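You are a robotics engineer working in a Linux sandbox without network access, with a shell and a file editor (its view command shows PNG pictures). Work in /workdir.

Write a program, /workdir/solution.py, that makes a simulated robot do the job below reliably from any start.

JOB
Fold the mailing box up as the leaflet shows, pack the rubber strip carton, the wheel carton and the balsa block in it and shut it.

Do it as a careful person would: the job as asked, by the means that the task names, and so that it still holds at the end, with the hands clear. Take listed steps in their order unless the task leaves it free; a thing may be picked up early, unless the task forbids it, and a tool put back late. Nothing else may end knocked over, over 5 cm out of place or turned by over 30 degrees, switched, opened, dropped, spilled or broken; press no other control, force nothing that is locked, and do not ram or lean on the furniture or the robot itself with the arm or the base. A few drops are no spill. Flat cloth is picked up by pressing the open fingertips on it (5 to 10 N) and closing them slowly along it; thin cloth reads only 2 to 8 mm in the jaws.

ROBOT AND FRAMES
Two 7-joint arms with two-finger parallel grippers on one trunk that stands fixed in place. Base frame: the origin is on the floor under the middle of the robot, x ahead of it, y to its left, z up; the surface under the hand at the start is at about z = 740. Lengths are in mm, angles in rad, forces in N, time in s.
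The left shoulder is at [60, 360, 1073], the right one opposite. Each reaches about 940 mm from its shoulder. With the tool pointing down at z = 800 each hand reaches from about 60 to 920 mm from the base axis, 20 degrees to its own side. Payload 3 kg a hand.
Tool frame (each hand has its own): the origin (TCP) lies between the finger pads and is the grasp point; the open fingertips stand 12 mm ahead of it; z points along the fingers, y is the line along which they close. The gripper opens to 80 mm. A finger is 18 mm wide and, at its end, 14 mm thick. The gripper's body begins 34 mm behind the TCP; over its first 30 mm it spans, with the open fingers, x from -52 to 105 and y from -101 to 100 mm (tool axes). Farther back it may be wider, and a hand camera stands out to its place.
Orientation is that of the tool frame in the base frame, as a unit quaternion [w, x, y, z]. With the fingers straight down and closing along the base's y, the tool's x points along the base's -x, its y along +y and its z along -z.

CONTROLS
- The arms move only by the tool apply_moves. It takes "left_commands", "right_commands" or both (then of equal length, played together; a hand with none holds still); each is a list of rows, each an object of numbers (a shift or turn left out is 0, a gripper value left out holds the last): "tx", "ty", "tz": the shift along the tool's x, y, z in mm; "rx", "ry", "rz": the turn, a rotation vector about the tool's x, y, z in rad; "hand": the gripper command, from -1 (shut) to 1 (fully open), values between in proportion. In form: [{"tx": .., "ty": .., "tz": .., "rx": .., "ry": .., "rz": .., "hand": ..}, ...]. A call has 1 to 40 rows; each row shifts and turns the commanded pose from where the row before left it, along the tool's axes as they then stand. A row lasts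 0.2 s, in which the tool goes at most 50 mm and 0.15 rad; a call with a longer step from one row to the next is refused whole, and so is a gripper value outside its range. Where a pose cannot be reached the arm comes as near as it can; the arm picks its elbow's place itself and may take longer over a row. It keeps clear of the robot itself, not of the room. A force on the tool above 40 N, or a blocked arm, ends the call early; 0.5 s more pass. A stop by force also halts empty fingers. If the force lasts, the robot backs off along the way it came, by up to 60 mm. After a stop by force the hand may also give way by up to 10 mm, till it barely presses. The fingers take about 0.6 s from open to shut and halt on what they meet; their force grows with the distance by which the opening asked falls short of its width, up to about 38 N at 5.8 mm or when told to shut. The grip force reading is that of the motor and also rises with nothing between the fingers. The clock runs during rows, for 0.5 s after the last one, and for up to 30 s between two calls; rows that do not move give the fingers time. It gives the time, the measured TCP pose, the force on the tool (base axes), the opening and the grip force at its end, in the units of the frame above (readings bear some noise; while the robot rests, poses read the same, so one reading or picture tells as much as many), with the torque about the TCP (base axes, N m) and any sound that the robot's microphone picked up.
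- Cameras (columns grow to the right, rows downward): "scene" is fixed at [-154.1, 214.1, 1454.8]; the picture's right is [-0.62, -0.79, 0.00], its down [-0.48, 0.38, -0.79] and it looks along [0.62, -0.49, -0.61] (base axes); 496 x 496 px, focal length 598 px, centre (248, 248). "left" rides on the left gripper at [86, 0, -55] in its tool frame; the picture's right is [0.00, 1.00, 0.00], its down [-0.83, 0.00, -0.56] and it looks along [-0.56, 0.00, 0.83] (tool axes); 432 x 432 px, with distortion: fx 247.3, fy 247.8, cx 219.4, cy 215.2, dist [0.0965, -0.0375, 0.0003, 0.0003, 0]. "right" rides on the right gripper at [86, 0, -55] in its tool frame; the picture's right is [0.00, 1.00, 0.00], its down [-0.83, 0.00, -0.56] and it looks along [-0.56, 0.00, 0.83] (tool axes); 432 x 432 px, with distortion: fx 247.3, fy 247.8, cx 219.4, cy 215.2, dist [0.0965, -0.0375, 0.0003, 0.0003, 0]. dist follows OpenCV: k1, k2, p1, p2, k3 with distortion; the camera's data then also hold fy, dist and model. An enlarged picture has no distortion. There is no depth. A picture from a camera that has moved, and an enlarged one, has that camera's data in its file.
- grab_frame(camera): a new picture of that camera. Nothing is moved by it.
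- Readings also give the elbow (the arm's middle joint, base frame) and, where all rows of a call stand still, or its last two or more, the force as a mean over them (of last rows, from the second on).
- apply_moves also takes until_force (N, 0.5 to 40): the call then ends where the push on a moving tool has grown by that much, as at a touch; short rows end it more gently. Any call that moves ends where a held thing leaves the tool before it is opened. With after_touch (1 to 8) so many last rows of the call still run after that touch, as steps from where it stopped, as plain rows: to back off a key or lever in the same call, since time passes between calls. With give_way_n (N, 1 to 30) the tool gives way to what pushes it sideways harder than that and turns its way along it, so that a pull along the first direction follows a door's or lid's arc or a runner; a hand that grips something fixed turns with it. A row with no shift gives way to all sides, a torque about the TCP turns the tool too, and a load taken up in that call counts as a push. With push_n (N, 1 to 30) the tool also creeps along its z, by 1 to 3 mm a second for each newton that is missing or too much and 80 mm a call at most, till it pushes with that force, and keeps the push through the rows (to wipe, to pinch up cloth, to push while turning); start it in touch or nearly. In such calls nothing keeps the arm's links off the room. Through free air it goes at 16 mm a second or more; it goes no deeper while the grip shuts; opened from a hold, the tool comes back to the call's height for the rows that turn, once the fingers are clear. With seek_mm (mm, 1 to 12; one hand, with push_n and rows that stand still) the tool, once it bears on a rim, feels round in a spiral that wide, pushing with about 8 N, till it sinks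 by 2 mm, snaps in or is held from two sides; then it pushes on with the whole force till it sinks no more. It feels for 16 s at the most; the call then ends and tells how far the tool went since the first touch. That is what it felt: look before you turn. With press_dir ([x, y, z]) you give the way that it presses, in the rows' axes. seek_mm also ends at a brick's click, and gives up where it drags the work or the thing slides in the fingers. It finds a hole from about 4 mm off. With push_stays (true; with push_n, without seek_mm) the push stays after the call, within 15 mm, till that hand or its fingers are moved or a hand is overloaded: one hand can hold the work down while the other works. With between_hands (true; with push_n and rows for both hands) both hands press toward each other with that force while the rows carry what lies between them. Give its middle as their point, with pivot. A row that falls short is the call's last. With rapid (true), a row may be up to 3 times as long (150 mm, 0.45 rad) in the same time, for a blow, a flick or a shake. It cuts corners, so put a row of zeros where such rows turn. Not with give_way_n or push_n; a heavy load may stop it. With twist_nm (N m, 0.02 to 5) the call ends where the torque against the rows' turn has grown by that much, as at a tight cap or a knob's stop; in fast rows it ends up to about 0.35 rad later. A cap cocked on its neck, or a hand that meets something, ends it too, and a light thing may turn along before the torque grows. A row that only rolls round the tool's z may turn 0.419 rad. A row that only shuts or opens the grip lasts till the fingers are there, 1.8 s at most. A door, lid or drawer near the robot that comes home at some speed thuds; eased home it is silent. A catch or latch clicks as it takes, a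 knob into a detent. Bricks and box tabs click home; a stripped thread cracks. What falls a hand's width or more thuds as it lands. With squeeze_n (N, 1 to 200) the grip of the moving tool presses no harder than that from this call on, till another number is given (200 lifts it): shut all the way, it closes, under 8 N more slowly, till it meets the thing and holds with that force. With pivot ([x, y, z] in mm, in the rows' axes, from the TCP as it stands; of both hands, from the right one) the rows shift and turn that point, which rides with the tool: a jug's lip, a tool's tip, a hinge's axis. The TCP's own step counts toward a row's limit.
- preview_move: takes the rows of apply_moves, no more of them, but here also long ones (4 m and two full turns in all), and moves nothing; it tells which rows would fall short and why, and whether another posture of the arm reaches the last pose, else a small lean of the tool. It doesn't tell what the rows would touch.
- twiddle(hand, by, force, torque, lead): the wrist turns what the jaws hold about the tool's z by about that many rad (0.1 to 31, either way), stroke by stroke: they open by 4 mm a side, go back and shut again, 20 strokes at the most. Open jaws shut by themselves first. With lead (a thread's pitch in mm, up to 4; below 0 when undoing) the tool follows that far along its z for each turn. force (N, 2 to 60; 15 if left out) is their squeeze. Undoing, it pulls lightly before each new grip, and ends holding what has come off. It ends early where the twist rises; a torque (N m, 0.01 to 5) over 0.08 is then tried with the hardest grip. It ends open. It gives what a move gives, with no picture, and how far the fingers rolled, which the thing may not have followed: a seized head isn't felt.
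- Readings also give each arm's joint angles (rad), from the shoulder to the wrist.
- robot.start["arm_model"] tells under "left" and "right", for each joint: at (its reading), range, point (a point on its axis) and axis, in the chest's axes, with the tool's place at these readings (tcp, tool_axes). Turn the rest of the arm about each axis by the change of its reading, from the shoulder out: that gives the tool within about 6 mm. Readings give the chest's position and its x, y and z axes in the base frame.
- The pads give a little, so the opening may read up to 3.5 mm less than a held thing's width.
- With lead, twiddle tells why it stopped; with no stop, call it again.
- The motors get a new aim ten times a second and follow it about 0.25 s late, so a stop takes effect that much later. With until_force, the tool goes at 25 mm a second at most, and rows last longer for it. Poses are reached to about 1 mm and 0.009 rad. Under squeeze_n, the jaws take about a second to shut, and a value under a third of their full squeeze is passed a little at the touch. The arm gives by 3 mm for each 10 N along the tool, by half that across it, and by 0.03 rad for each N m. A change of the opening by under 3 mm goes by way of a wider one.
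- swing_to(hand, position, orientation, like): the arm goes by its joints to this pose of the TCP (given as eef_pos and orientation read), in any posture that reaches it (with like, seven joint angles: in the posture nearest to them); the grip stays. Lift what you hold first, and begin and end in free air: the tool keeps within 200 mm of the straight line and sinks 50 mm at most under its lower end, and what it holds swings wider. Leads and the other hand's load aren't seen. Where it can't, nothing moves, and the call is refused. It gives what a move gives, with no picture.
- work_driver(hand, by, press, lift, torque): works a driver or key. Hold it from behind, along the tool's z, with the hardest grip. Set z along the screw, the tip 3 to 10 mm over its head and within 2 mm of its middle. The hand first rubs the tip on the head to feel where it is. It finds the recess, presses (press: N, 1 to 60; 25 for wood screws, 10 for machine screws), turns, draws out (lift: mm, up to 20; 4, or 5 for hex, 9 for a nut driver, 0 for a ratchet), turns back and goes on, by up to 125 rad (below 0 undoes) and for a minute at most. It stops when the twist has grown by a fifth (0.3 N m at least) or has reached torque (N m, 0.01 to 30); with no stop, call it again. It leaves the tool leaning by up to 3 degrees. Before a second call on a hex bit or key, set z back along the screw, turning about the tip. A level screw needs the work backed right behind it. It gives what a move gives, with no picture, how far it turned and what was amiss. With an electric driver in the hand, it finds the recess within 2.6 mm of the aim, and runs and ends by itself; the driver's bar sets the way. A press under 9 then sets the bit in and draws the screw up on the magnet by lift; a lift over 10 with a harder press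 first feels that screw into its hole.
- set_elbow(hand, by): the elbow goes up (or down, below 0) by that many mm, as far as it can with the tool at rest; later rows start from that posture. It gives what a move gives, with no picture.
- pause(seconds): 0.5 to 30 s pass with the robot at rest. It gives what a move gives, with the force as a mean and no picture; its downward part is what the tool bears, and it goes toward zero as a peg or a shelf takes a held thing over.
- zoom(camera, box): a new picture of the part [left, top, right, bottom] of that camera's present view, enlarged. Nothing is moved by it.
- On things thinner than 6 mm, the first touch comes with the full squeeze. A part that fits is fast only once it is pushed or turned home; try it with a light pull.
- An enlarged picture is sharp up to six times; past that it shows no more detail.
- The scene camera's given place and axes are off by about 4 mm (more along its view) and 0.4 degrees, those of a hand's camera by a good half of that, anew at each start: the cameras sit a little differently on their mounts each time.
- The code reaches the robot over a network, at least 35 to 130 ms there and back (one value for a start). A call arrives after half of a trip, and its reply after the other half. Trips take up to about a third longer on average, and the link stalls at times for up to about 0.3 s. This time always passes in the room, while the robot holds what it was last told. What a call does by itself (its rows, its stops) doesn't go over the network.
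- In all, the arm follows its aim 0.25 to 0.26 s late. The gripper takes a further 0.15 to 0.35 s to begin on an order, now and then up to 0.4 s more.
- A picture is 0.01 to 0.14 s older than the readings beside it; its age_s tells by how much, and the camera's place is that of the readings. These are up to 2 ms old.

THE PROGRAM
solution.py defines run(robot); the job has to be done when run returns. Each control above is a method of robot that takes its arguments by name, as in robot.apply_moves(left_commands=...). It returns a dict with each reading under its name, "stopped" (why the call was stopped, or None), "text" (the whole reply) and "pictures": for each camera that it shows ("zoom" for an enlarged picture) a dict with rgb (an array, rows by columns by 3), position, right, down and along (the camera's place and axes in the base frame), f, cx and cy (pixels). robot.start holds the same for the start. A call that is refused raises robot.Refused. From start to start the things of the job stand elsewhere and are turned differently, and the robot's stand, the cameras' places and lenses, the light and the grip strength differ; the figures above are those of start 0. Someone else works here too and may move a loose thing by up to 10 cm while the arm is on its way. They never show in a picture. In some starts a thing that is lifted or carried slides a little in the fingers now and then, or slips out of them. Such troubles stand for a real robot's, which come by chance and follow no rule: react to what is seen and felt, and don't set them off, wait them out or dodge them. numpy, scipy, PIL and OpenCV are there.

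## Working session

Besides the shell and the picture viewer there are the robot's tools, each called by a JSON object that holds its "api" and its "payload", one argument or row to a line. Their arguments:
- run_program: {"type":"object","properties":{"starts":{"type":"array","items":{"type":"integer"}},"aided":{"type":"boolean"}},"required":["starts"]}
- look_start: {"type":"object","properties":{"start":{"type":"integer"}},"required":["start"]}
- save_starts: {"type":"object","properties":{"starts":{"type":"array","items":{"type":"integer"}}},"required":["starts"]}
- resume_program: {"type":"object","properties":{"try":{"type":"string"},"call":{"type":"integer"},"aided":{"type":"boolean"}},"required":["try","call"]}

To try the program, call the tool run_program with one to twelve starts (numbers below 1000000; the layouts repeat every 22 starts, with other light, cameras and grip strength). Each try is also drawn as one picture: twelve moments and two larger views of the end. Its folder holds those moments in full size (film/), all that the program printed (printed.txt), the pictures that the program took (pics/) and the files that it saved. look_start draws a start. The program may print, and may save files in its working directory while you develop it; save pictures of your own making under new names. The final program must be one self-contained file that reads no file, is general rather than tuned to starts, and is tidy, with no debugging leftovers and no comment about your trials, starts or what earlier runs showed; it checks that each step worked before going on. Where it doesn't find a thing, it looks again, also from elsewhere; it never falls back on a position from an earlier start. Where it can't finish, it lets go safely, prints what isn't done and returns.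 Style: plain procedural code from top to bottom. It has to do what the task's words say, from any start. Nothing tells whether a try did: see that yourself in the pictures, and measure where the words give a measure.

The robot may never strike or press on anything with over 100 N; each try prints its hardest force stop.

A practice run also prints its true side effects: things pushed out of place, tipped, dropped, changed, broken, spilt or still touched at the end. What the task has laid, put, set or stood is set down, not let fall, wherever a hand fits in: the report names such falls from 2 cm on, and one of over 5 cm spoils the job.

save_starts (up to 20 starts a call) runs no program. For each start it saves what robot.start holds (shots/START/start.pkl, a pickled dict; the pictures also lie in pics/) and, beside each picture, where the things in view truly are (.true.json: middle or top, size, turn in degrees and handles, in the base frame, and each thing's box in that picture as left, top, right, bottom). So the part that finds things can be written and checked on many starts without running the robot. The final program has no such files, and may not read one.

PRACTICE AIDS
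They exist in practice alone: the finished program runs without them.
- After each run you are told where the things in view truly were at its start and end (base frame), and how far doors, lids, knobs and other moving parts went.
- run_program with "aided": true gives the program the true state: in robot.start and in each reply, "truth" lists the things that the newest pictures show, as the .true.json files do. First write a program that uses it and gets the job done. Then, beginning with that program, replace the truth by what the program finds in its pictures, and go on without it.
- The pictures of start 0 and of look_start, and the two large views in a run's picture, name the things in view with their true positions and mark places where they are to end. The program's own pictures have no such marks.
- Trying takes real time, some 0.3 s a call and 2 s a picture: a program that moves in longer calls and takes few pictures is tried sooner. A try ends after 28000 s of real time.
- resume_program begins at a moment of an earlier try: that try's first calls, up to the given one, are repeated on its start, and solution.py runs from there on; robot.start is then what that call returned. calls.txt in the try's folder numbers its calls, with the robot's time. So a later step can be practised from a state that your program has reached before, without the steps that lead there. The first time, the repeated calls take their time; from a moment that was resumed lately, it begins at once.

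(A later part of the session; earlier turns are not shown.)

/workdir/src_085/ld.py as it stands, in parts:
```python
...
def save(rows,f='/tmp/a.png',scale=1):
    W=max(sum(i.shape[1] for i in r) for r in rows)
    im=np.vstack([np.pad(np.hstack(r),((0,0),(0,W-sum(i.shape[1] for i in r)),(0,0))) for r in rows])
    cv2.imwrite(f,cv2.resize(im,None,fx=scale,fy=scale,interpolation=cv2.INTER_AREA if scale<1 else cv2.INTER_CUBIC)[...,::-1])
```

{"api": "run_program", "payload": {
  "starts": [121,122,123,124,125,126,127,128,129,130,131,132]
}}

```text
start 121: the program ran to its end; ended at 1043 s after 548 calls; force stops 0; side effects: none; picture: runs/085_start121/film.png
truly, at the start (base frame, mm): mailing box middle [481.0, 175.0, 741.0], turned -1.0 degrees; rubber strip carton middle [535.0, -67.0, 754.0], turned -123.0 degrees; mailing box inside top [481.0, 177.0, 743.0], turned -1.0 degrees; wheel carton middle [304.0, -21.0, 753.0], turned 163.0 degrees; balsa block middle [542.0, -167.0, 752.0], turned 14.0 degrees; mailing box right back ear middle [602.0, 274.0, 741.0], turned to 0.0 degrees (shut 90.0, open 0.0); box leaflet middle [778.0, 156.0, 873.0], turned -82.0 degrees; mailing box back wall middle [483.0, 277.0, 741.0], turned to -0.0 degrees (shut 90.0, open 0.0); mailing box right side middle [600.0, 173.0, 741.0], turned to 0.0 degrees (shut 90.0, open 0.0); mailing box right lid wing middle [594.0, 374.0, 741.0], turned to 0.0 degrees (shut 90.0, open 0.0); mailing box lid middle [485.0, 374.0, 741.0], turned to 0.0 degrees (shut 90.0, open 0.0); grey sock middle [695.0, -366.0, 749.0], its own corners (two of the hem, then the upper outer ends) [[588.0, -267.0, 750.0], [657.0, -420.0, 750.0], [832.0, -431.0, 750.0], [832.0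, -374.0, 752.0]], the middle of its top edge [672.0, -348.0, 746.0], 100% lying open; mailing box right front ear middle [597.0, 69.0, 741.0], turned to -0.0 degrees (shut 90.0, open 0.0); mailing box left back ear middle [364.0, 279.0, 741.0], turned to 0.0 degrees (shut 90.0, open 0.0); wooden tray middle [705.0, -395.0, 755.0], turned -90.0 degrees; mailing box lid flap middle [486.0, 466.0, 741.0], turned to 0.0 degrees (shut 90.0, open 0.0)
truly, at the end (base frame, mm): mailing box inside top [421.0, 5.0, 743.0], turned -19.0 degrees; propeller unit middle [561.0, 650.0, 771.0], turned -90.0 degrees; dust cover middle [387.0, -512.0, 760.0], its own corners [[469.0, -440.0, 743.0], [496.0, -522.0, 741.0], [281.0, -551.0, 743.0], [407.0, -434.0, 741.0]], 25% lying open; thumb nut middle [625.0, 622.0, 751.0], turned 90.0 degrees; wing pylon middle [625.0, 678.0, 756.0], turned -90.0 degrees; wing strut middle [687.0, 650.0, 775.0], turned -90.0 degrees; tail fin middle [692.0, 614.0, 770.0], turned -90.0 degrees
truly, parts that move: mailing box right back ear turns from 90 (shut) to 0 (open) degrees: 0 at the start, -16.8 to 161.3 on the way, 89.4 at the end; mailing box back wall turns from 90 (shut) to 0 (open) degrees: -0 at the start, -0.5 to 87.5 on the way, 87.4 at the end; mailing box right side turns from 90 (shut) to 0 (open) degrees: 0 at the start, 0 to 142 on the way, 89.6 at the end; mailing box right lid wing turns from 90 (shut) to 0 (open) degrees: 0 at the start, 0 to 167.1 on the way, 98.9 at the end; mailing box lid turns from 90 (shut) to 0 (open) degrees: 0 at the start, -0.1 to 95.2 on the way, 95.2 at the end; mailing box right front ear turns from 90 (shut) to 0 (open) degrees: -0 at the start, -16.8 to 149.8 on the way, 89.6 at the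 end; mailing box left back ear turns from 90 (shut) to 0 (open) degrees: 0 at the start, -13.7 to 160.1 on the way, 89.4 at the end; mailing box lid flap turns from 90 (shut) to 0 (open) degrees: 0 at the start, 0 to 105.2 on the way, 84.5 at the end
pack the balsa block: the fingers met something beside the balsa block
The box is packed and shut.

start 122: the program ran to its end; ended at 896 s after 464 calls; force stops 0; side effects: none; picture: runs/085_start122/film.png
truly, at the start (base frame, mm): mailing box middle [489.0, -255.0, 741.0], turned 20.0 degrees; rubber strip carton middle [512.0, -609.0, 754.0], turned 177.0 degrees; mailing box inside top [488.0, -254.0, 743.0], turned 20.0 degrees; wheel carton middle [618.0, -506.0, 753.0], turned 86.0 degrees; balsa block middle [342.0, -562.0, 752.0], turned -109.0 degrees; mailing box lid middle [420.0, -69.0, 741.0], turned to 0.0 degrees (shut 90.0, open 0.0); mailing box right lid wing middle [522.0, -29.0, 741.0], turned to 0.0 degrees (shut 90.0, open 0.0); mailing box back wall middle [454.0, -160.0, 741.0], turned to -0.0 degrees (shut 90.0, open 0.0); mailing box right back ear middle [565.0, -119.0, 741.0], turned to 0.0 degrees (shut 90.0, open 0.0); mailing box left front ear middle [413.0, -394.0, 741.0], turned to -0.0 degrees (shut 90.0, open 0.0); mailing box lid flap middle [388.0, 17.0, 741.0], turned to 0.0 degrees (shut 90.0, open 0.0); mailing box left lid wing middle [317.0, -104.0, 741.0], turned to 0.0 degrees (shut 90.0, open 0.0); mailing box inner wall middle [542.0, -399.0, 741.0], turned to 0.0 degrees (shut 90.0, open 0.0); mailing box right side middle [601.0, -214.0, 741.0], turned to 0.0 degrees (shut 90.0, open 0.0); mailing box left back ear middle [342.0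, -201.0, 741.0], turned to 0.0 degrees (shut 90.0, open 0.0); mailing box wall top middle [533.0, -375.0, 741.0], turned to -0.0 degrees (shut 90.0, open 0.0)
truly, at the end (base frame, mm): mailing box inside top [444.0, -278.0, 743.0], turned 4.0 degrees; polishing cloth middle [393.0, -761.0, 754.0], its own corners [[282.0, -688.0, 755.0], [308.0, -775.0, 741.0], [508.0, -782.0, 741.0], [452.0, -673.0, 741.0]], 38% lying open; mailing box wall top middle [450.0, -355.0, 787.0], turned to 81.1 degrees (shut 90.0, open 0.0); mailing box front wall middle [450.0, -359.0, 764.0], turned to 89.4 degrees (shut 90.0, open 0.0); mailing box inner wall middle [449.0, -352.0, 765.0], turned to 97.9 degrees (shut 90.0, open 0.0); mailing box lid flap middle [449.0, -347.0, 762.0], turned to 84.5 degrees (shut 90.0, open 0.0); fuselage middle [643.0, 350.0, 797.0], turned -90.0 degrees
truly, parts that move: mailing box lid turns from 90 (shut) to 0 (open) degrees: 0 at the start, -0.3 to 95.2 on the way, 95.1 at the end; mailing box right lid wing turns from 90 (shut) to 0 (open) degrees: 0 at the start, 0 to 166.1 on the way, 98.2 at the end; mailing box back wall turns from 90 (shut) to 0 (open) degrees: -0 at the start, -0.1 to 87.7 on the way, 87.4 at the end; mailing box right back ear turns from 90 (shut) to 0 (open) degrees: 0 at the start, -10.6 to 160 on the way, 89.7 at the end; mailing box left front ear turns from 90 (shut) to 0 (open) degrees: -0 at the start, -13.3 to 148.8 on the way, 89.6 at the end; mailing box lid flap turns from 90 (shut) to 0 (open) degrees: 0 at the start, 0 to 103.6 on the way, 84.5 at the end; mailing box left lid wing turns from 90 (shut) to 0 (open) degrees: 0 at the start, 0 to 167.1 on the way, 98.7 at the end; mailing box inner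 wall turns from 90 (shut) to 0 (open) degrees: 0 at the start, -1.5 to 110 on the way, 97.9 at the end
roll in the front wall: the box is not where it was
The box is packed and shut.

start 123: the program ran to its end; ended at 913 s after 487 calls; force stops 0; side effects: none; picture: runs/085_start123/film.png
truly, at the start (base frame, mm): mailing box middle [544.0, 217.0, 741.0], turned 75.0 degrees; rubber strip carton middle [865.0, 116.0, 754.0], turned 153.0 degrees; mailing box inside top [543.0, 217.0, 743.0], turned 75.0 degrees; wheel carton middle [782.0, 15.0, 753.0], turned 27.0 degrees; balsa block middle [706.0, -98.0, 752.0], turned 28.0 degrees; mailing box right back ear middle [477.0, 358.0, 741.0], turned to 0.0 degrees (shut 90.0, open 0.0); mailing box back wall middle [446.0, 243.0, 741.0], turned to -0.0 degrees (shut 90.0, open 0.0); mailing box right lid wing middle [378.0, 374.0, 741.0], turned to 0.0 degrees (shut 90.0, open 0.0); mailing box lid middle [353.0, 268.0, 741.0], turned to -0.0 degrees (shut 90.0, open 0.0); mailing box right side middle [575.0, 332.0, 741.0], turned to 0.0 degrees (shut 90.0, open 0.0); mailing box left front ear middle [615.0, 75.0, 741.0], turned to -0.0 degrees (shut 90.0, open 0.0); polishing cloth middle [887.0, -189.0, 754.0], its own corners [[756.0, -217.0, 755.0], [836.0, -259.0, 741.0], [983.0, -123.0, 741.0], [866.0, -86.0, 741.0]], 38% lying open; mailing box lid flap middle [264.0, 291.0, 741.0], turned to 0.0 degrees (shut 90.0, open 0.0); mailing box left back ear middle [416.0, 128.0, 741.0], turned to 0.0 degrees (shut 90.0, open 0.0); mailing box left lid wing middle [322.0, 163.0, 741.0], turned to 0.0 degrees (shut 90.0, open 0.0); mailing box left side middle [514.0, 102.0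, 741.0], turned to 0.0 degrees (shut 90.0, open 0.0)
truly, at the end (base frame, mm): mailing box inside top [608.0, 52.0, 743.0], turned 40.0 degrees; tail fin middle [444.0, 676.0, 770.0], turned -45.0 degrees; wing strut middle [415.0, 698.0, 775.0], turned -45.0 degrees; propeller unit middle [326.0, 609.0, 771.0], turned -45.0 degrees; wing strut middle [390.0, 723.0, 775.0], turned -45.0 degrees; thumb nut middle [391.0, 634.0, 751.0], turned 135.0 degrees; wing pylon middle [351.0, 674.0, 756.0], turned -45.0 degrees; fuselage middle [278.0, 773.0, 797.0], turned -45.0 degrees
truly, parts that move: mailing box right back ear turns from 90 (shut) to 0 (open) degrees: 0 at the start, -22.7 to 156.9 on the way, 89.4 at the end; mailing box back wall turns from 90 (shut) to 0 (open) degrees: -0 at the start, -0.3 to 87.4 on the way, 87.3 at the end; mailing box right lid wing turns from 90 (shut) to 0 (open) degrees: 0 at the start, 0 to 166.2 on the way, 98.4 at the end; mailing box lid turns from 90 (shut) to 0 (open) degrees: -0 at the start, -0.3 to 94.6 on the way, 94.6 at the end; mailing box right side turns from 90 (shut) to 0 (open) degrees: 0 at the start, 0 to 144.1 on the way, 89.8 at the end; mailing box left front ear turns from 90 (shut) to 0 (open) degrees: -0 at the start, -14.9 to 146.1 on the way, 89.6 at the end; mailing box lid flap turns from 90 (shut) to 0 (open) degrees: 0 at the start, 0 to 101.7 on the way, 85 at the end; mailing box left back ear turns from 90 (shut) to 0 (open) degrees: 0 at the start, -14.9 to 159.8 on the way, 89.4 at the end
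fold in the right back ear: the box is not where it was
The box is packed and shut.

start 124: the program ran to its end; ended at 871 s after 475 calls; force stops 0; side effects: none; picture: runs/085_start124/film.png
truly, at the start (base frame, mm): mailing box middle [584.0, 175.0, 741.0], turned 35.0 degrees; rubber strip carton middle [860.0, 87.0, 754.0], turned 169.0 degrees; mailing box inside top [583.0, 176.0, 743.0], turned 35.0 degrees; wheel carton middle [805.0, -58.0, 753.0], turned -33.0 degrees; balsa block middle [741.0, -143.0, 752.0], turned -84.0 degrees; mailing box back wall middle [525.0, 258.0, 741.0], turned to -0.0 degrees (shut 90.0, open 0.0); mailing box lid middle [470.0, 336.0, 741.0], turned to 0.0 degrees (shut 90.0, open 0.0); mailing box left back ear middle [429.0, 188.0, 741.0], turned to 0.0 degrees (shut 90.0, open 0.0); mailing box left front ear middle [547.0, 21.0, 741.0], turned to -0.0 degrees (shut 90.0, open 0.0); mailing box left lid wing middle [379.0, 276.0, 741.0], turned to 0.0 degrees (shut 90.0, open 0.0); mailing box right back ear middle [623.0, 326.0, 741.0], turned to 0.0 degrees (shut 90.0, open 0.0); mailing box inner wall middle [673.0, 50.0, 741.0], turned to 0.0 degrees (shut 90.0, open 0.0); mailing box left side middle [487.0, 106.0, 741.0], turned to 0.0 degrees (shut 90.0, open 0.0); mailing box right lid wing middle [557.0, 402.0, 741.0], turned to 0.0 degrees (shut 90.0, open 0.0); mailing box wall top middle [658.0, 70.0, 741.0], turned to -0.0 degrees (shut 90.0, open 0.0); mailing box right side middle [681.0, 243.0, 741.0], turned to 0.0 degrees (shut 90.0, open 0.0)
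truly, at the end (base frame, mm): mailing box inside top [574.0, 70.0, 743.0], turned 37.0 degrees
truly, parts that move: mailing box back wall turns from 90 (shut) to 0 (open) degrees: -0 at the start, -0.1 to 87.3 on the way, 87.3 at the end; mailing box lid turns from 90 (shut) to 0 (open) degrees: 0 at the start, -0.1 to 94.6 on the way, 94.6 at the end; mailing box left back ear turns from 90 (shut) to 0 (open) degrees: 0 at the start, -17.9 to 161.3 on the way, 89.4 at the end; mailing box left front ear turns from 90 (shut) to 0 (open) degrees: -0 at the start, -18 to 150.4 on the way, 89.6 at the end; mailing box left lid wing turns from 90 (shut) to 0 (open) degrees: 0 at the start, 0 to 168.2 on the way, 98.5 at the end; mailing box right back ear turns from 90 (shut) to 0 (open) degrees: 0 at the start, -5.6 to 159.4 on the way, 89.4 at the end; mailing box inner wall turns from 90 (shut) to 0 (open) degrees: 0 at the start, -1.5 to 111.5 on the way, 98.1 at the end; mailing box left side turns from 90 (shut) to 0 (open) degrees: 0 at the start, 0 to 142.4 on the way, 89.5 at the end
The box is packed and shut.

start 125: the program ran to its end; ended at 908 s after 481 calls; force stops 0; side effects: none; picture: runs/085_start125/film.png
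truly, at the start (base frame, mm): mailing box middle [576.0, 118.0, 741.0], turned 67.0 degrees; rubber strip carton middle [838.0, -14.0, 754.0], turned 171.0 degrees; mailing box inside top [574.0, 118.0, 743.0], turned 67.0 degrees; wheel carton middle [832.0, 123.0, 753.0], turned -59.0 degrees; balsa block middle [661.0, -175.0, 752.0], turned -10.0 degrees; mailing box right side middle [623.0, 227.0, 741.0], turned to 0.0 degrees (shut 90.0, open 0.0); mailing box right back ear middle [530.0, 267.0, 741.0], turned to 0.0 degrees (shut 90.0, open 0.0); mailing box back wall middle [482.0, 158.0, 741.0], turned to -0.0 degrees (shut 90.0, open 0.0); mailing box right front ear middle [718.0, 186.0, 741.0], turned to -0.0 degrees (shut 90.0, open 0.0); mailing box left side middle [529.0, 8.0, 741.0], turned to 0.0 degrees (shut 90.0, open 0.0); mailing box left front ear middle [625.0, -33.0, 741.0], turned to -0.0 degrees (shut 90.0, open 0.0); mailing box right lid wing middle [434.0, 297.0, 741.0], turned to 0.0 degrees (shut 90.0, open 0.0); mailing box front wall middle [669.0, 78.0, 741.0], turned to -0.0 degrees (shut 90.0, open 0.0); mailing box wall top middle [693.0, 67.0, 741.0], turned to -0.0 degrees (shut 90.0, open 0.0); mailing box left back ear middle [436.0, 48.0, 741.0], turned to 0.0 degrees (shut 90.0, open 0.0); mailing box lid middle [394.0, 196.0, 741.0], turned to 0.0 degrees (shut 90.0, open 0.0)
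truly, at the end (base frame, mm): mailing box inside top [605.0, -15.0, 743.0], turned 29.0 degrees; wing strut middle [415.0, 627.0, 775.0], turned -45.0 degrees; tail fin middle [444.0, 605.0, 770.0], turned -45.0 degrees; wing strut middle [390.0, 653.0, 775.0], turned -45.0 degrees; thumb nut middle [391.0, 564.0, 751.0], turned 135.0 degrees; propeller unit middle [326.0, 538.0, 771.0], turned -45.0 degrees; wing pylon middle [351.0, 603.0, 756.0], turned -45.0 degrees; fuselage middle [278.0, 703.0, 797.0], turned -45.0 degrees
truly, parts that move: mailing box right side turns from 90 (shut) to 0 (open) degrees: 0 at the start, 0 to 142.6 on the way, 90.1 at the end; mailing box right back ear turns from 90 (shut) to 0 (open) degrees: 0 at the start, -18.3 to 158.1 on the way, 89.4 at the end; mailing box back wall turns from 90 (shut) to 0 (open) degrees: -0 at the start, -0.5 to 87.5 on the way, 87.4 at the end; mailing box right front ear turns from 90 (shut) to 0 (open) degrees: -0 at the start, -18.3 to 148.7 on the way, 89.6 at the end; mailing box left side turns from 90 (shut) to 0 (open) degrees: 0 at the start, 0 to 142.7 on the way, 89.7 at the end; mailing box left front ear turns from 90 (shut) to 0 (open) degrees: -0 at the start, -18.6 to 151.2 on the way, 89.6 at the end; mailing box right lid wing turns from 90 (shut) to 0 (open) degrees: 0 at the start, 0 to 166.6 on the way, 98.7 at the end; mailing box front wall turns from 90 (shut) to 0 (open) degrees: -0 at the start, -0 to 90.6 on the way, 89.4 at the end
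The box is packed and shut.

start 126: the program ran to its end; ended at 930 s after 472 calls; force stops 0; side effects: none; picture: runs/085_start126/film.png
truly, at the start (base frame, mm): mailing box middle [522.0, 160.0, 741.0], turned 37.0 degrees; rubber strip carton middle [836.0, 184.0, 754.0], turned -172.0 degrees; mailing box inside top [521.0, 162.0, 743.0], turned 37.0 degrees; wheel carton middle [767.0, 80.0, 753.0], turned -11.0 degrees; balsa block middle [729.0, -65.0, 752.0], turned -156.0 degrees; mailing box right lid wing middle [486.0, 386.0, 741.0], turned to 0.0 degrees (shut 90.0, open 0.0); mailing box right back ear middle [555.0, 313.0, 741.0], turned to 0.0 degrees (shut 90.0, open 0.0); mailing box lid middle [401.0, 318.0, 741.0], turned to 0.0 degrees (shut 90.0, open 0.0); mailing box back wall middle [460.0, 241.0, 741.0], turned to -0.0 degrees (shut 90.0, open 0.0); mailing box lid flap middle [345.0, 391.0, 741.0], turned to 0.0 degrees (shut 90.0, open 0.0); mailing box right side middle [617.0, 233.0, 741.0], turned to 0.0 degrees (shut 90.0, open 0.0); box leaflet middle [738.0, 488.0, 873.0], turned -27.0 degrees; mailing box left lid wing middle [313.0, 254.0, 741.0], turned to 0.0 degrees (shut 90.0, open 0.0); mailing box left front ear middle [491.0, 5.0, 741.0], turned to -0.0 degrees (shut 90.0, open 0.0); mailing box left back ear middle [366.0, 168.0, 741.0], turned to 0.0 degrees (shut 90.0, open 0.0); mailing box left side middle [427.0, 88.0, 741.0], turned to 0.0 degrees (shut 90.0, open 0.0)
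truly, at the end (base frame, mm): mailing box middle [612.0, 64.0, 741.0], turned 21.0 degrees; mailing box inside top [611.0, 66.0, 743.0], turned 21.0 degrees; tail fin middle [444.0, 676.0, 770.0], turned -45.0 degrees; wing strut middle [415.0, 698.0, 775.0], turned -45.0 degrees; propeller unit middle [326.0, 609.0, 771.0], turned -45.0 degrees; wing strut middle [390.0, 723.0, 775.0], turned -45.0 degrees; thumb nut middle [391.0, 634.0, 751.0], turned 135.0 degrees; wing pylon middle [351.0, 674.0, 756.0], turned -45.0 degrees; fuselage middle [278.0, 773.0, 797.0], turned -45.0 degrees; box leaflet middle [738.0, 488.0, 873.0], turned -27.0 degrees
truly, parts that move: mailing box right lid wing turns from 90 (shut) to 0 (open) degrees: 0 at the start, 0 to 166.8 on the way, 98.7 at the end; mailing box right back ear turns from 90 (shut) to 0 (open) degrees: 0 at the start, -19.7 to 159.9 on the way, 89.4 at the end; mailing box lid turns from 90 (shut) to 0 (open) degrees: 0 at the start, -0.2 to 95.2 on the way, 95.2 at the end; mailing box back wall turns from 90 (shut) to 0 (open) degrees: -0 at the start, -0.1 to 87.4 on the way, 87.4 at the end; mailing box lid flap turns from 90 (shut) to 0 (open) degrees: 0 at the start, 0 to 103.9 on the way, 84.5 at the end; mailing box right side turns from 90 (shut) to 0 (open) degrees: 0 at the start, 0 to 143.1 on the way, 89.6 at the end; mailing box left lid wing turns from 90 (shut) to 0 (open) degrees: 0 at the start, 0 to 164.9 on the way, 97.6 at the end; mailing box left front ear turns from 90 (shut) to 0 (open) degrees: -0 at the start, -18.8 to 151.6 on the way, 89.6 at the end
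fold in the right front ear: the box is not where it was
The box is packed and shut.

start 127: the program ran to its end; ended at 946 s after 487 calls; force stops 0; side effects: none; picture: runs/085_start127/film.png
truly, at the start (base frame, mm): mailing box middle [615.0, 152.0, 741.0], turned 84.0 degrees; rubber strip carton middle [898.0, 109.0, 754.0], turned 123.0 degrees; mailing box inside top [613.0, 152.0, 743.0], turned 84.0 degrees; wheel carton middle [690.0, -63.0, 753.0], turned -153.0 degrees; balsa block middle [818.0, -98.0, 752.0], turned -44.0 degrees; mailing box right back ear middle [528.0, 281.0, 741.0], turned to 0.0 degrees (shut 90.0, open 0.0); mailing box right lid wing middle [427.0, 283.0, 741.0], turned to 0.0 degrees (shut 90.0, open 0.0); mailing box right side middle [628.0, 271.0, 741.0], turned to 0.0 degrees (shut 90.0, open 0.0); mailing box back wall middle [514.0, 163.0, 741.0], turned to -0.0 degrees (shut 90.0, open 0.0); mailing box lid middle [418.0, 174.0, 741.0], turned to 0.0 degrees (shut 90.0, open 0.0); mailing box left back ear middle [501.0, 45.0, 741.0], turned to 0.0 degrees (shut 90.0, open 0.0); mailing box left side middle [602.0, 34.0, 741.0], turned to 0.0 degrees (shut 90.0, open 0.0); mailing box right front ear middle [732.0, 259.0, 741.0], turned to -0.0 degrees (shut 90.0, open 0.0); mailing box lid flap middle [326.0, 184.0, 741.0], turned to 0.0 degrees (shut 90.0, open 0.0); mailing box left lid wing middle [403.0, 66.0, 741.0], turned to 0.0 degrees (shut 90.0, open 0.0); thumb nut middle [391.0, 564.0, 751.0], turned 135.0 degrees
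truly, at the end (base frame, mm): mailing box inside top [605.0, -15.0, 743.0], turned 28.0 degrees; wing strut middle [415.0, 627.0, 775.0], turned -45.0 degrees; tail fin middle [444.0, 605.0, 770.0], turned -45.0 degrees; wing strut middle [390.0, 653.0, 775.0], turned -45.0 degrees; thumb nut middle [391.0, 564.0, 751.0], turned 135.0 degrees; propeller unit middle [326.0, 538.0, 771.0], turned -45.0 degrees; wing pylon middle [351.0, 603.0, 756.0], turned -45.0 degrees; fuselage middle [278.0, 703.0, 797.0], turned -45.0 degrees
truly, parts that move: mailing box right back ear turns from 90 (shut) to 0 (open) degrees: 0 at the start, -21.4 to 158.1 on the way, 89.6 at the end; mailing box right lid wing turns from 90 (shut) to 0 (open) degrees: 0 at the start, 0 to 168.3 on the way, 99.6 at the end; mailing box right side turns from 90 (shut) to 0 (open) degrees: 0 at the start, 0 to 143.7 on the way, 89.7 at the end; mailing box back wall turns from 90 (shut) to 0 (open) degrees: -0 at the start, -0.2 to 87.4 on the way, 87.4 at the end; mailing box lid turns from 90 (shut) to 0 (open) degrees: 0 at the start, -0.2 to 95.1 on the way, 95.1 at the end; mailing box left back ear turns from 90 (shut) to 0 (open) degrees: 0 at the start, -17.1 to 162.5 on the way, 89.4 at the end; mailing box left side turns from 90 (shut) to 0 (open) degrees: 0 at the start, 0 to 142.1 on the way, 89.7 at the end; mailing box right front ear turns from 90 (shut) to 0 (open) degrees: -0 at the start, -21.4 to 147.1 on the way, 89.6 at the end
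The box is packed and shut.

start 128: the program ran to its end; ended at 899 s after 457 calls; force stops 0; side effects: none; picture: runs/085_start128/film.png
truly, at the start (base frame, mm): mailing box middle [481.0, -321.0, 741.0], turned -12.0 degrees; rubber strip carton middle [644.0, -500.0, 754.0], turned 96.0 degrees; mailing box inside top [481.0, -319.0, 743.0], turned -12.0 degrees; wheel carton middle [350.0, -562.0, 753.0], turned -170.0 degrees; balsa block middle [571.0, -578.0, 752.0], turned 75.0 degrees; mailing box lid flap middle [543.0, -37.0, 741.0], turned to 0.0 degrees (shut 90.0, open 0.0); mailing box left lid wing middle [418.0, -101.0, 741.0], turned to 0.0 degrees (shut 90.0, open 0.0); mailing box lid middle [524.0, -127.0, 741.0], turned to 0.0 degrees (shut 90.0, open 0.0); mailing box left front ear middle [343.0, -397.0, 741.0], turned to -0.0 degrees (shut 90.0, open 0.0); mailing box left side middle [365.0, -296.0, 741.0], turned to 0.0 degrees (shut 90.0, open 0.0); mailing box front wall middle [459.0, -421.0, 741.0], turned to -0.0 degrees (shut 90.0, open 0.0); mailing box wall top middle [454.0, -446.0, 741.0], turned to -0.0 degrees (shut 90.0, open 0.0); mailing box back wall middle [503.0, -222.0, 741.0], turned to -0.0 degrees (shut 90.0, open 0.0); mailing box left back ear middle [387.0, -197.0, 741.0], turned to 0.0 degrees (shut 90.0, open 0.0); mailing box inner wall middle [448.0, -471.0, 741.0], turned to 0.0 degrees (shut 90.0, open 0.0); mailing box right lid wing middle [631.0, -148.0, 741.0], turned to 0.0 degrees (shut 90.0, open 0.0)
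truly, at the end (base frame, mm): mailing box middle [469.0, -266.0, 741.0], turned 12.0 degrees; mailing box inside top [469.0, -264.0, 743.0], turned 12.0 degrees; polishing cloth middle [443.0, -761.0, 754.0], its own corners [[332.0, -688.0, 755.0], [358.0, -775.0, 741.0], [558.0, -782.0, 741.0], [502.0, -673.0, 741.0]], 38% lying open; mailing box wall top middle [485.0, -340.0, 787.0], turned to 80.9 degrees (shut 90.0, open 0.0); mailing box front wall middle [486.0, -343.0, 764.0], turned to 89.4 degrees (shut 90.0, open 0.0); mailing box inner wall middle [484.0, -336.0, 765.0], turned to 98.1 degrees (shut 90.0, open 0.0); mailing box lid flap middle [484.0, -332.0, 763.0], turned to 85.0 degrees (shut 90.0, open 0.0)
truly, parts that move: mailing box lid flap turns from 90 (shut) to 0 (open) degrees: 0 at the start, 0 to 106.2 on the way, 85 at the end; mailing box left lid wing turns from 90 (shut) to 0 (open) degrees: 0 at the start, 0 to 163.9 on the way, 97 at the end; mailing box lid turns from 90 (shut) to 0 (open) degrees: 0 at the start, -0.2 to 94.6 on the way, 94.6 at the end; mailing box left front ear turns from 90 (shut) to 0 (open) degrees: -0 at the start, -17 to 149.4 on the way, 89.6 at the end; mailing box left side turns from 90 (shut) to 0 (open) degrees: 0 at the start, 0 to 142.1 on the way, 89.5 at the end; mailing box front wall turns from 90 (shut) to 0 (open) degrees: -0 at the start, -0 to 90.6 on the way, 89.4 at the end; mailing box wall top turns from 90 (shut) to 0 (open) degrees: -0 at the start, -0 to 97.9 on the way, 80.9 at the end; mailing box back wall turns from 90 (shut) to 0 (open) degrees: -0 at the start, -0.1 to 87.4 on the way, 87.3 at the end
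The box is packed and shut.

start 129: the program ran to its end; ended at 913 s after 489 calls; force stops 0; side effects: none; picture: runs/085_start129/film.png
truly, at the start (base frame, mm): mailing box middle [595.0, 86.0, 741.0], turned 78.0 degrees; rubber strip carton middle [860.0, 123.0, 754.0], turned 51.0 degrees; mailing box inside top [594.0, 86.0, 743.0], turned 78.0 degrees; wheel carton middle [892.0, -112.0, 753.0], turned -139.0 degrees; balsa block middle [807.0, -181.0, 752.0], turned 24.0 degrees; mailing box right side middle [621.0, 203.0, 741.0], turned to 0.0 degrees (shut 90.0, open 0.0); mailing box right front ear middle [722.0, 180.0, 741.0], turned to -0.0 degrees (shut 90.0, open 0.0); mailing box right back ear middle [522.0, 224.0, 741.0], turned to 0.0 degrees (shut 90.0, open 0.0); box leaflet middle [890.0, 335.0, 873.0], turned -47.0 degrees; mailing box front wall middle [695.0, 65.0, 741.0], turned to -0.0 degrees (shut 90.0, open 0.0); mailing box wall top middle [720.0, 59.0, 741.0], turned to -0.0 degrees (shut 90.0, open 0.0); mailing box back wall middle [496.0, 108.0, 741.0], turned to -0.0 degrees (shut 90.0, open 0.0); mailing box inner wall middle [745.0, 54.0, 741.0], turned to 0.0 degrees (shut 90.0, open 0.0); mailing box right lid wing middle [422.0, 235.0, 741.0], turned to 0.0 degrees (shut 90.0, open 0.0); mailing box left side middle [570.0, -30.0, 741.0], turned to 0.0 degrees (shut 90.0, open 0.0); mailing box left back ear middle [471.0, -9.0, 741.0], turned to 0.0 degrees (shut 90.0, open 0.0)
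truly, at the end (base frame, mm): mailing box middle [578.0, -3.0, 741.0], turned 38.0 degrees; mailing box inside top [577.0, -2.0, 743.0], turned 38.0 degrees; wing strut middle [450.0, 592.0, 775.0], turned -45.0 degrees; wing strut middle [425.0, 617.0, 775.0], turned -45.0 degrees; tail fin middle [480.0, 570.0, 770.0], turned -45.0 degrees; fuselage middle [314.0, 667.0, 797.0], turned -45.0 degrees; wing pylon middle [387.0, 568.0, 756.0], turned -45.0 degrees; propeller unit middle [361.0, 503.0, 771.0], turned -45.0 degrees; thumb nut middle [426.0, 528.0, 751.0], turned 135.0 degrees
truly, parts that move: mailing box right side turns from 90 (shut) to 0 (open) degrees: 0 at the start, 0 to 142.3 on the way, 89.5 at the end; mailing box right front ear turns from 90 (shut) to 0 (open) degrees: -0 at the start, -17.7 to 150.2 on the way, 89.6 at the end; mailing box right back ear turns from 90 (shut) to 0 (open) degrees: 0 at the start, -17.7 to 157.5 on the way, 89.6 at the end; mailing box front wall turns from 90 (shut) to 0 (open) degrees: -0 at the start, -0 to 90.6 on the way, 89.4 at the end; mailing box wall top turns from 90 (shut) to 0 (open) degrees: -0 at the start, -0 to 97.4 on the way, 81.1 at the end; mailing box back wall turns from 90 (shut) to 0 (open) degrees: -0 at the start, -0.5 to 87.4 on the way, 87.3 at the end; mailing box inner wall turns from 90 (shut) to 0 (open) degrees: 0 at the start, -1.4 to 107.5 on the way, 97.9 at the end; mailing box right lid wing turns from 90 (shut) to 0 (open) degrees: 0 at the start, 0 to 167 on the way, 98.7 at the end
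fold in the right back ear: the left hand fell short
The box is packed and shut.

start 130: the program ran to its end; ended at 911 s after 465 calls; force stops 0; side effects: none; picture: runs/085_start130/film.png
truly, at the start (base frame, mm): mailing box middle [564.0, -282.0, 741.0], turned 1.0 degrees; rubber strip carton middle [636.0, -536.0, 754.0], turned -111.0 degrees; mailing box inside top [564.0, -280.0, 743.0], turned 1.0 degrees; wheel carton middle [543.0, -567.0, 753.0], turned 154.0 degrees; balsa block middle [398.0, -425.0, 752.0], turned 125.0 degrees; mailing box left lid wing middle [451.0, -82.0, 741.0], turned to 0.0 degrees (shut 90.0, open 0.0); mailing box lid middle [560.0, -83.0, 741.0], turned to 0.0 degrees (shut 90.0, open 0.0); mailing box lid flap middle [559.0, 9.0, 741.0], turned to 0.0 degrees (shut 90.0, open 0.0); mailing box left back ear middle [443.0, -182.0, 741.0], turned to 0.0 degrees (shut 90.0, open 0.0); mailing box back wall middle [562.0, -180.0, 741.0], turned to -0.0 degrees (shut 90.0, open 0.0); mailing box right lid wing middle [669.0, -79.0, 741.0], turned to 0.0 degrees (shut 90.0, open 0.0); mailing box left front ear middle [446.0, -388.0, 741.0], turned to -0.0 degrees (shut 90.0, open 0.0); mailing box inner wall middle [566.0, -435.0, 741.0], turned to 0.0 degrees (shut 90.0, open 0.0); mailing box wall top middle [566.0, -409.0, 741.0], turned to -0.0 degrees (shut 90.0, open 0.0); mailing box right back ear middle [681.0, -179.0, 741.0], turned to 0.0 degrees (shut 90.0, open 0.0); mailing box left side middle [444.0, -284.0, 741.0], turned to 0.0 degrees (shut 90.0, open 0.0)
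truly, at the end (base frame, mm): mailing box inside top [475.0, -262.0, 743.0], turned 0.0 degrees; polishing cloth middle [443.0, -761.0, 754.0], its own corners [[332.0, -688.0, 755.0], [358.0, -775.0, 741.0], [558.0, -782.0, 741.0], [502.0, -673.0, 741.0]], 38% lying open; mailing box wall top middle [475.0, -340.0, 787.0], turned to 81.3 degrees (shut 90.0, open 0.0); mailing box front wall middle [475.0, -343.0, 764.0], turned to 89.4 degrees (shut 90.0, open 0.0); mailing box inner wall middle [475.0, -336.0, 765.0], turned to 97.7 degrees (shut 90.0, open 0.0); mailing box lid flap middle [475.0, -332.0, 763.0], turned to 85.0 degrees (shut 90.0, open 0.0)
truly, parts that move: mailing box left lid wing turns from 90 (shut) to 0 (open) degrees: 0 at the start, 0 to 167.2 on the way, 99.2 at the end; mailing box lid turns from 90 (shut) to 0 (open) degrees: 0 at the start, -0.2 to 94.6 on the way, 94.6 at the end; mailing box lid flap turns from 90 (shut) to 0 (open) degrees: 0 at the start, 0 to 106.1 on the way, 85 at the end; mailing box left back ear turns from 90 (shut) to 0 (open) degrees: 0 at the start, -16.2 to 160.8 on the way, 89.4 at the end; mailing box back wall turns from 90 (shut) to 0 (open) degrees: -0 at the start, -0.1 to 87.4 on the way, 87.4 at the end; mailing box right lid wing turns from 90 (shut) to 0 (open) degrees: 0 at the start, 0 to 165.7 on the way, 98 at the end; mailing box left front ear turns from 90 (shut) to 0 (open) degrees: -0 at the start, -16.2 to 150.6 on the way, 89.6 at the end; mailing box inner wall turns from 90 (shut) to 0 (open) degrees: 0 at the start, -1.5 to 108.5 on the way, 97.7 at the end
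The box is packed and shut.

start 131: the program ran to its end; ended at 911 s after 478 calls; force stops 0; side effects: none; picture: runs/085_start131/film.png
truly, at the start (base frame, mm): mailing box middle [531.0, 131.0, 741.0], turned 30.0 degrees; rubber strip carton middle [876.0, 113.0, 754.0], turned -149.0 degrees; mailing box inside top [530.0, 132.0, 743.0], turned 30.0 degrees; wheel carton middle [803.0, -33.0, 753.0], turned 125.0 degrees; balsa block middle [746.0, -63.0, 752.0], turned 138.0 degrees; mailing box right back ear middle [584.0, 278.0, 741.0], turned to 0.0 degrees (shut 90.0, open 0.0); mailing box right lid wing middle [525.0, 360.0, 741.0], turned to 0.0 degrees (shut 90.0, open 0.0); box leaflet middle [749.0, 411.0, 873.0], turned -62.0 degrees; mailing box back wall middle [480.0, 219.0, 741.0], turned to -0.0 degrees (shut 90.0, open 0.0); mailing box lid middle [432.0, 303.0, 741.0], turned to 0.0 degrees (shut 90.0, open 0.0); mailing box right side middle [634.0, 190.0, 741.0], turned to 0.0 degrees (shut 90.0, open 0.0); mailing box lid flap middle [386.0, 382.0, 741.0], turned to 0.0 degrees (shut 90.0, open 0.0); mailing box left lid wing middle [336.0, 251.0, 741.0], turned to 0.0 degrees (shut 90.0, open 0.0); mailing box left back ear middle [378.0, 159.0, 741.0], turned to 0.0 degrees (shut 90.0, open 0.0); mailing box right front ear middle [686.0, 100.0, 741.0], turned to -0.0 degrees (shut 90.0, open 0.0); mailing box left side middle [428.0, 71.0, 741.0], turned to 0.0 degrees (shut 90.0, open 0.0)
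truly, at the end (base frame, mm): mailing box inside top [592.0, -18.0, 743.0], turned 38.0 degrees; tail fin middle [444.0, 605.0, 770.0], turned -45.0 degrees; thumb nut middle [391.0, 564.0, 751.0], turned 135.0 degrees; propeller unit middle [326.0, 538.0, 771.0], turned -45.0 degrees; wing pylon middle [351.0, 603.0, 756.0], turned -45.0 degrees
truly, parts that move: mailing box right back ear turns from 90 (shut) to 0 (open) degrees: 0 at the start, -13.6 to 160.7 on the way, 89.4 at the end; mailing box right lid wing turns from 90 (shut) to 0 (open) degrees: 0 at the start, 0 to 166.1 on the way, 98.4 at the end; mailing box back wall turns from 90 (shut) to 0 (open) degrees: -0 at the start, -0.1 to 87.4 on the way, 87.3 at the end; mailing box lid turns from 90 (shut) to 0 (open) degrees: 0 at the start, -0.2 to 94.6 on the way, 94.6 at the end; mailing box right side turns from 90 (shut) to 0 (open) degrees: 0 at the start, 0 to 140.9 on the way, 89.6 at the end; mailing box lid flap turns from 90 (shut) to 0 (open) degrees: 0 at the start, 0 to 103.6 on the way, 85 at the end; mailing box left lid wing turns from 90 (shut) to 0 (open) degrees: 0 at the start, 0 to 167 on the way, 98.8 at the end; mailing box left back ear turns from 90 (shut) to 0 (open) degrees: 0 at the start, -20.4 to 161.1 on the way, 89.4 at the end
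The box is packed and shut.

start 132: the program ran to its end; ended at 989 s after 550 calls; force stops 3, the hardest at 40 N; side effects: none; picture: runs/085_start132/film.png
truly, at the start (base frame, mm): mailing box middle [507.0, -232.0, 741.0], turned -5.0 degrees; rubber strip carton middle [337.0, -560.0, 754.0], turned -128.0 degrees; mailing box inside top [507.0, -230.0, 743.0], turned -5.0 degrees; wheel carton middle [457.0, -584.0, 753.0], turned -27.0 degrees; balsa block middle [475.0, -472.0, 752.0], turned -179.0 degrees; mailing box back wall middle [516.0, -131.0, 741.0], turned to -0.0 degrees (shut 90.0, open 0.0); mailing box lid middle [524.0, -35.0, 741.0], turned to 0.0 degrees (shut 90.0, open 0.0); mailing box left back ear middle [397.0, -121.0, 741.0], turned to 0.0 degrees (shut 90.0, open 0.0); mailing box left lid wing middle [416.0, -22.0, 741.0], turned to 0.0 degrees (shut 90.0, open 0.0); mailing box left side middle [388.0, -221.0, 741.0], turned to 0.0 degrees (shut 90.0, open 0.0); mailing box lid flap middle [533.0, 57.0, 741.0], turned to 0.0 degrees (shut 90.0, open 0.0); mailing box right back ear middle [634.0, -142.0, 741.0], turned to 0.0 degrees (shut 90.0, open 0.0); mailing box right lid wing middle [633.0, -41.0, 741.0], turned to 0.0 degrees (shut 90.0, open 0.0); mailing box inner wall middle [493.0, -385.0, 741.0], turned to 0.0 degrees (shut 90.0, open 0.0); mailing box right side middle [626.0, -243.0, 741.0], turned to 0.0 degrees (shut 90.0, open 0.0); mailing box wall top middle [496.0, -359.0, 741.0], turned to -0.0 degrees (shut 90.0, open 0.0)
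truly, at the end (base frame, mm): mailing box inside top [403.0, -284.0, 743.0], turned 6.0 degrees; polishing cloth middle [393.0, -761.0, 754.0], its own corners [[282.0, -688.0, 755.0], [308.0, -775.0, 741.0], [508.0, -782.0, 741.0], [452.0, -673.0, 741.0]], 38% lying open; mailing box wall top middle [411.0, -361.0, 787.0], turned to 82.0 degrees (shut 90.0, open 0.0); mailing box front wall middle [412.0, -364.0, 764.0], turned to 89.4 degrees (shut 90.0, open 0.0); mailing box inner wall middle [411.0, -357.0, 765.0], turned to 97.0 degrees (shut 90.0, open 0.0); mailing box lid flap middle [411.0, -353.0, 762.0], turned to 84.5 degrees (shut 90.0, open 0.0); fuselage middle [643.0, 350.0, 797.0], turned -90.0 degrees
truly, parts that move: mailing box back wall turns from 90 (shut) to 0 (open) degrees: -0 at the start, -1 to 87.6 on the way, 87.4 at the end; mailing box lid turns from 90 (shut) to 0 (open) degrees: 0 at the start, -0.2 to 95.1 on the way, 95.1 at the end; mailing box left back ear turns from 90 (shut) to 0 (open) degrees: 0 at the start, -17 to 161 on the way, 89.4 at the end; mailing box left lid wing turns from 90 (shut) to 0 (open) degrees: 0 at the start, 0 to 166.6 on the way, 98.7 at the end; mailing box left side turns from 90 (shut) to 0 (open) degrees: 0 at the start, 0 to 142 on the way, 89.6 at the end; mailing box lid flap turns from 90 (shut) to 0 (open) degrees: 0 at the start, 0 to 103.3 on the way, 84.5 at the end; mailing box right back ear turns from 90 (shut) to 0 (open) degrees: 0 at the start, -14.2 to 161.7 on the way, 89.7 at the end; mailing box right lid wing turns from 90 (shut) to 0 (open) degrees: 0 at the start, 0 to 163.2 on the way, 96.2 at the end
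fold up the left side: the left hand did not get through: stopped in row 5 (right hand): the force on the tool passed its limit at 40 N (the readings are from after the stop); the commanded pose is now the measured one
fold up the left side: the left hand did not get through: stopped in row 2 (right hand): the force on the tool passed its limit at 40 N (the readings are from after the stop); the commanded pose is now the measured one
crease the left wing: the left hand did not get through: stopped in row 2 (left hand): the force on the tool passed its limit at 40 N (the readings are from after the stop); the commanded pose is now the measured one
The box is packed and shut.
```

```bash
cd /workdir; cmp solution.py solution_085.py && echo same; ls runs/085_start121 runs/085_start121/film; ls runs/085_start121/pics | wc -l; ls runs/085_start121/pics | tail -20; tail -30 runs/085_start121/calls.txt | cut -c1-200
```

```text
same
runs/085_start121:
calls.txt
film
film.png
pics
printed.txt
solution.py

runs/085_start121/film:
00_0s.png
01_43s.png
02_86s.png
03_127s.png
04_190s.png
05_255s.png
06_362s.png
07_506s.png
08_699s.png
09_807s.png
10_900s.png
11_1043s.png
160
501_left.json
501_left.png
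504_left.json
504_left.png
505_right.json
505_right.png
535_left.json
535_left.png
537_left.json
537_left.png
541_scene.json
541_scene.png
548_right.json
548_right.png
551_left.json
551_left.png
552_right.json
552_right.png
595_left.json
595_left.png
519 1003.4 s apply_moves
520 1006.4 s apply_moves
521 1007.4 s apply_moves
522 1008.3 s apply_moves
523 1009.1 s apply_moves
524 1010.1 s apply_moves
525 1011.1 s apply_moves
526 1012.0 s apply_moves
527 1012.8 s apply_moves
528 1013.8 s apply_moves
529 1014.6 s apply_moves
530 1015.5 s apply_moves
531 1016.3 s apply_moves
532 1017.3 s apply_moves
533 1018.1 s apply_moves
534 1019.1 s apply_moves
535 1019.8 s apply_moves
536 1020.8 s apply_moves
537 1022.2 s apply_moves
538 1024.6 s apply_moves
539 1025.6 s apply_moves
540 1026.6 s apply_moves
541 1027.6 s apply_moves
542 1029.8 s apply_moves
543 1029.8 s preview_move
544 1031.2 s apply_moves
545 1034.8 s swing_to
546 1038.6 s swing_to
547 1038.7 s grab_frame
548 1042.9 s swing_to
```

View /workdir/runs/085_start132/film.png

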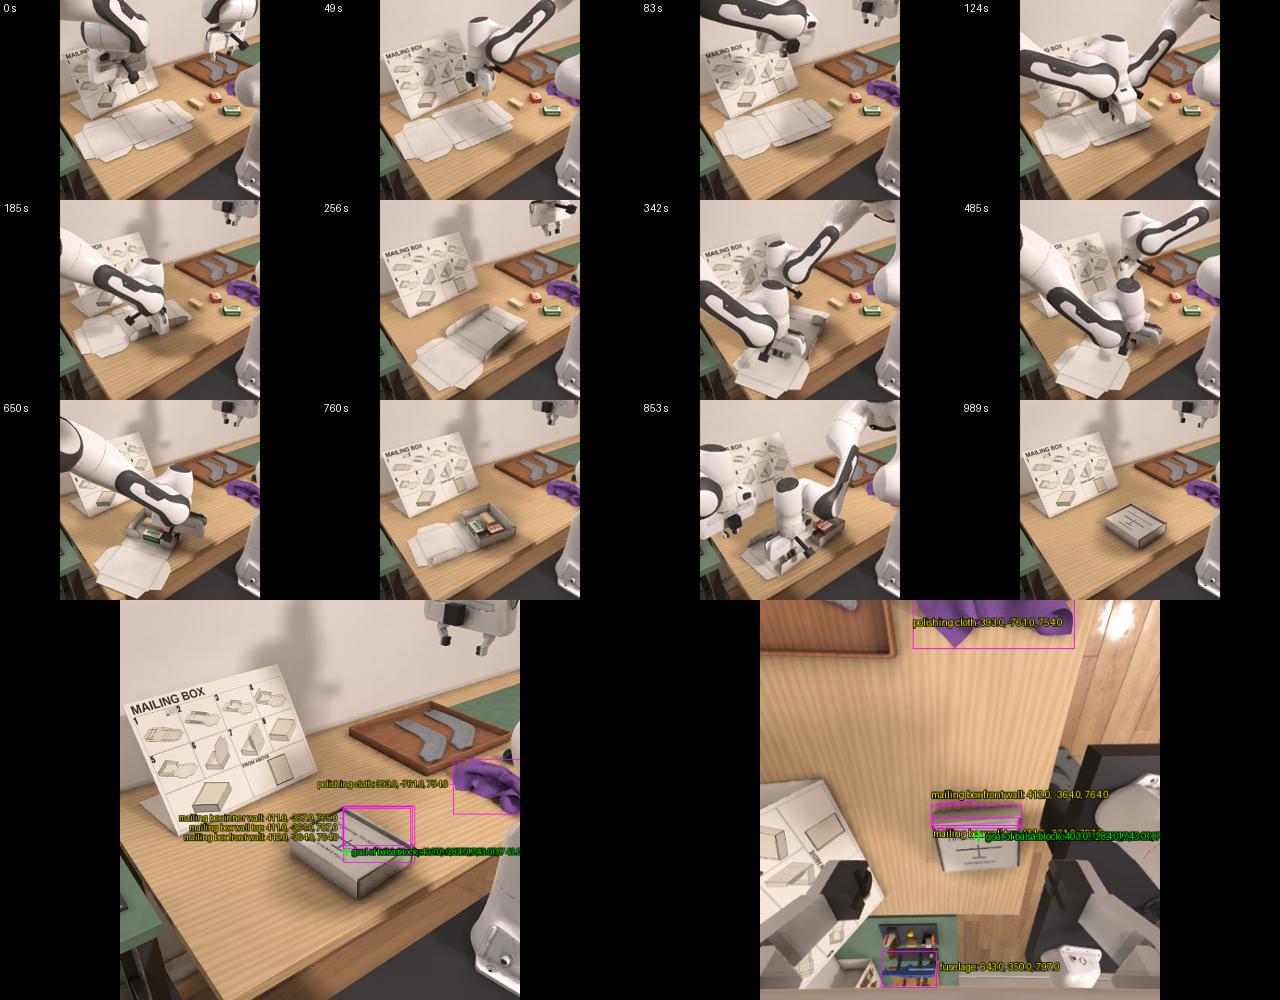

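```bash
cd /workdir; cat > sheet.py <<'EOF'
import sys, glob, os
from PIL import Image, ImageDraw
run = sys.argv[1]
dirs = sorted(glob.glob(f'runs/{run}_start*'))
W = 330
for part in range(0, len(dirs), 6):
    sub = dirs[part:part+6]
    sheet = Image.new('RGB', (W*4, W*3))
    for i, d in enumerate(sub):
        film = sorted(glob.glob(d + '/film/*.png'))
        for j, f in enumerate((film[-3], film[-1])):
            im = Image.open(f).convert('RGB').resize((W, W), Image.LANCZOS)
            ImageDraw.Draw(im).text((4, 4), d.split('start')[1] + ' ' + os.path.basename(f), fill=(255, 0, 0))
            sheet.paste(im, (((i % 2) * 2 + j) * W, (i // 2) * W))
    sheet.save(f'sheet_{run}_{part//6}.png')
EOF
python3 sheet.py 085; ls sheet_085*
```

```text
sheet_085_0.png
sheet_085_1.png
```

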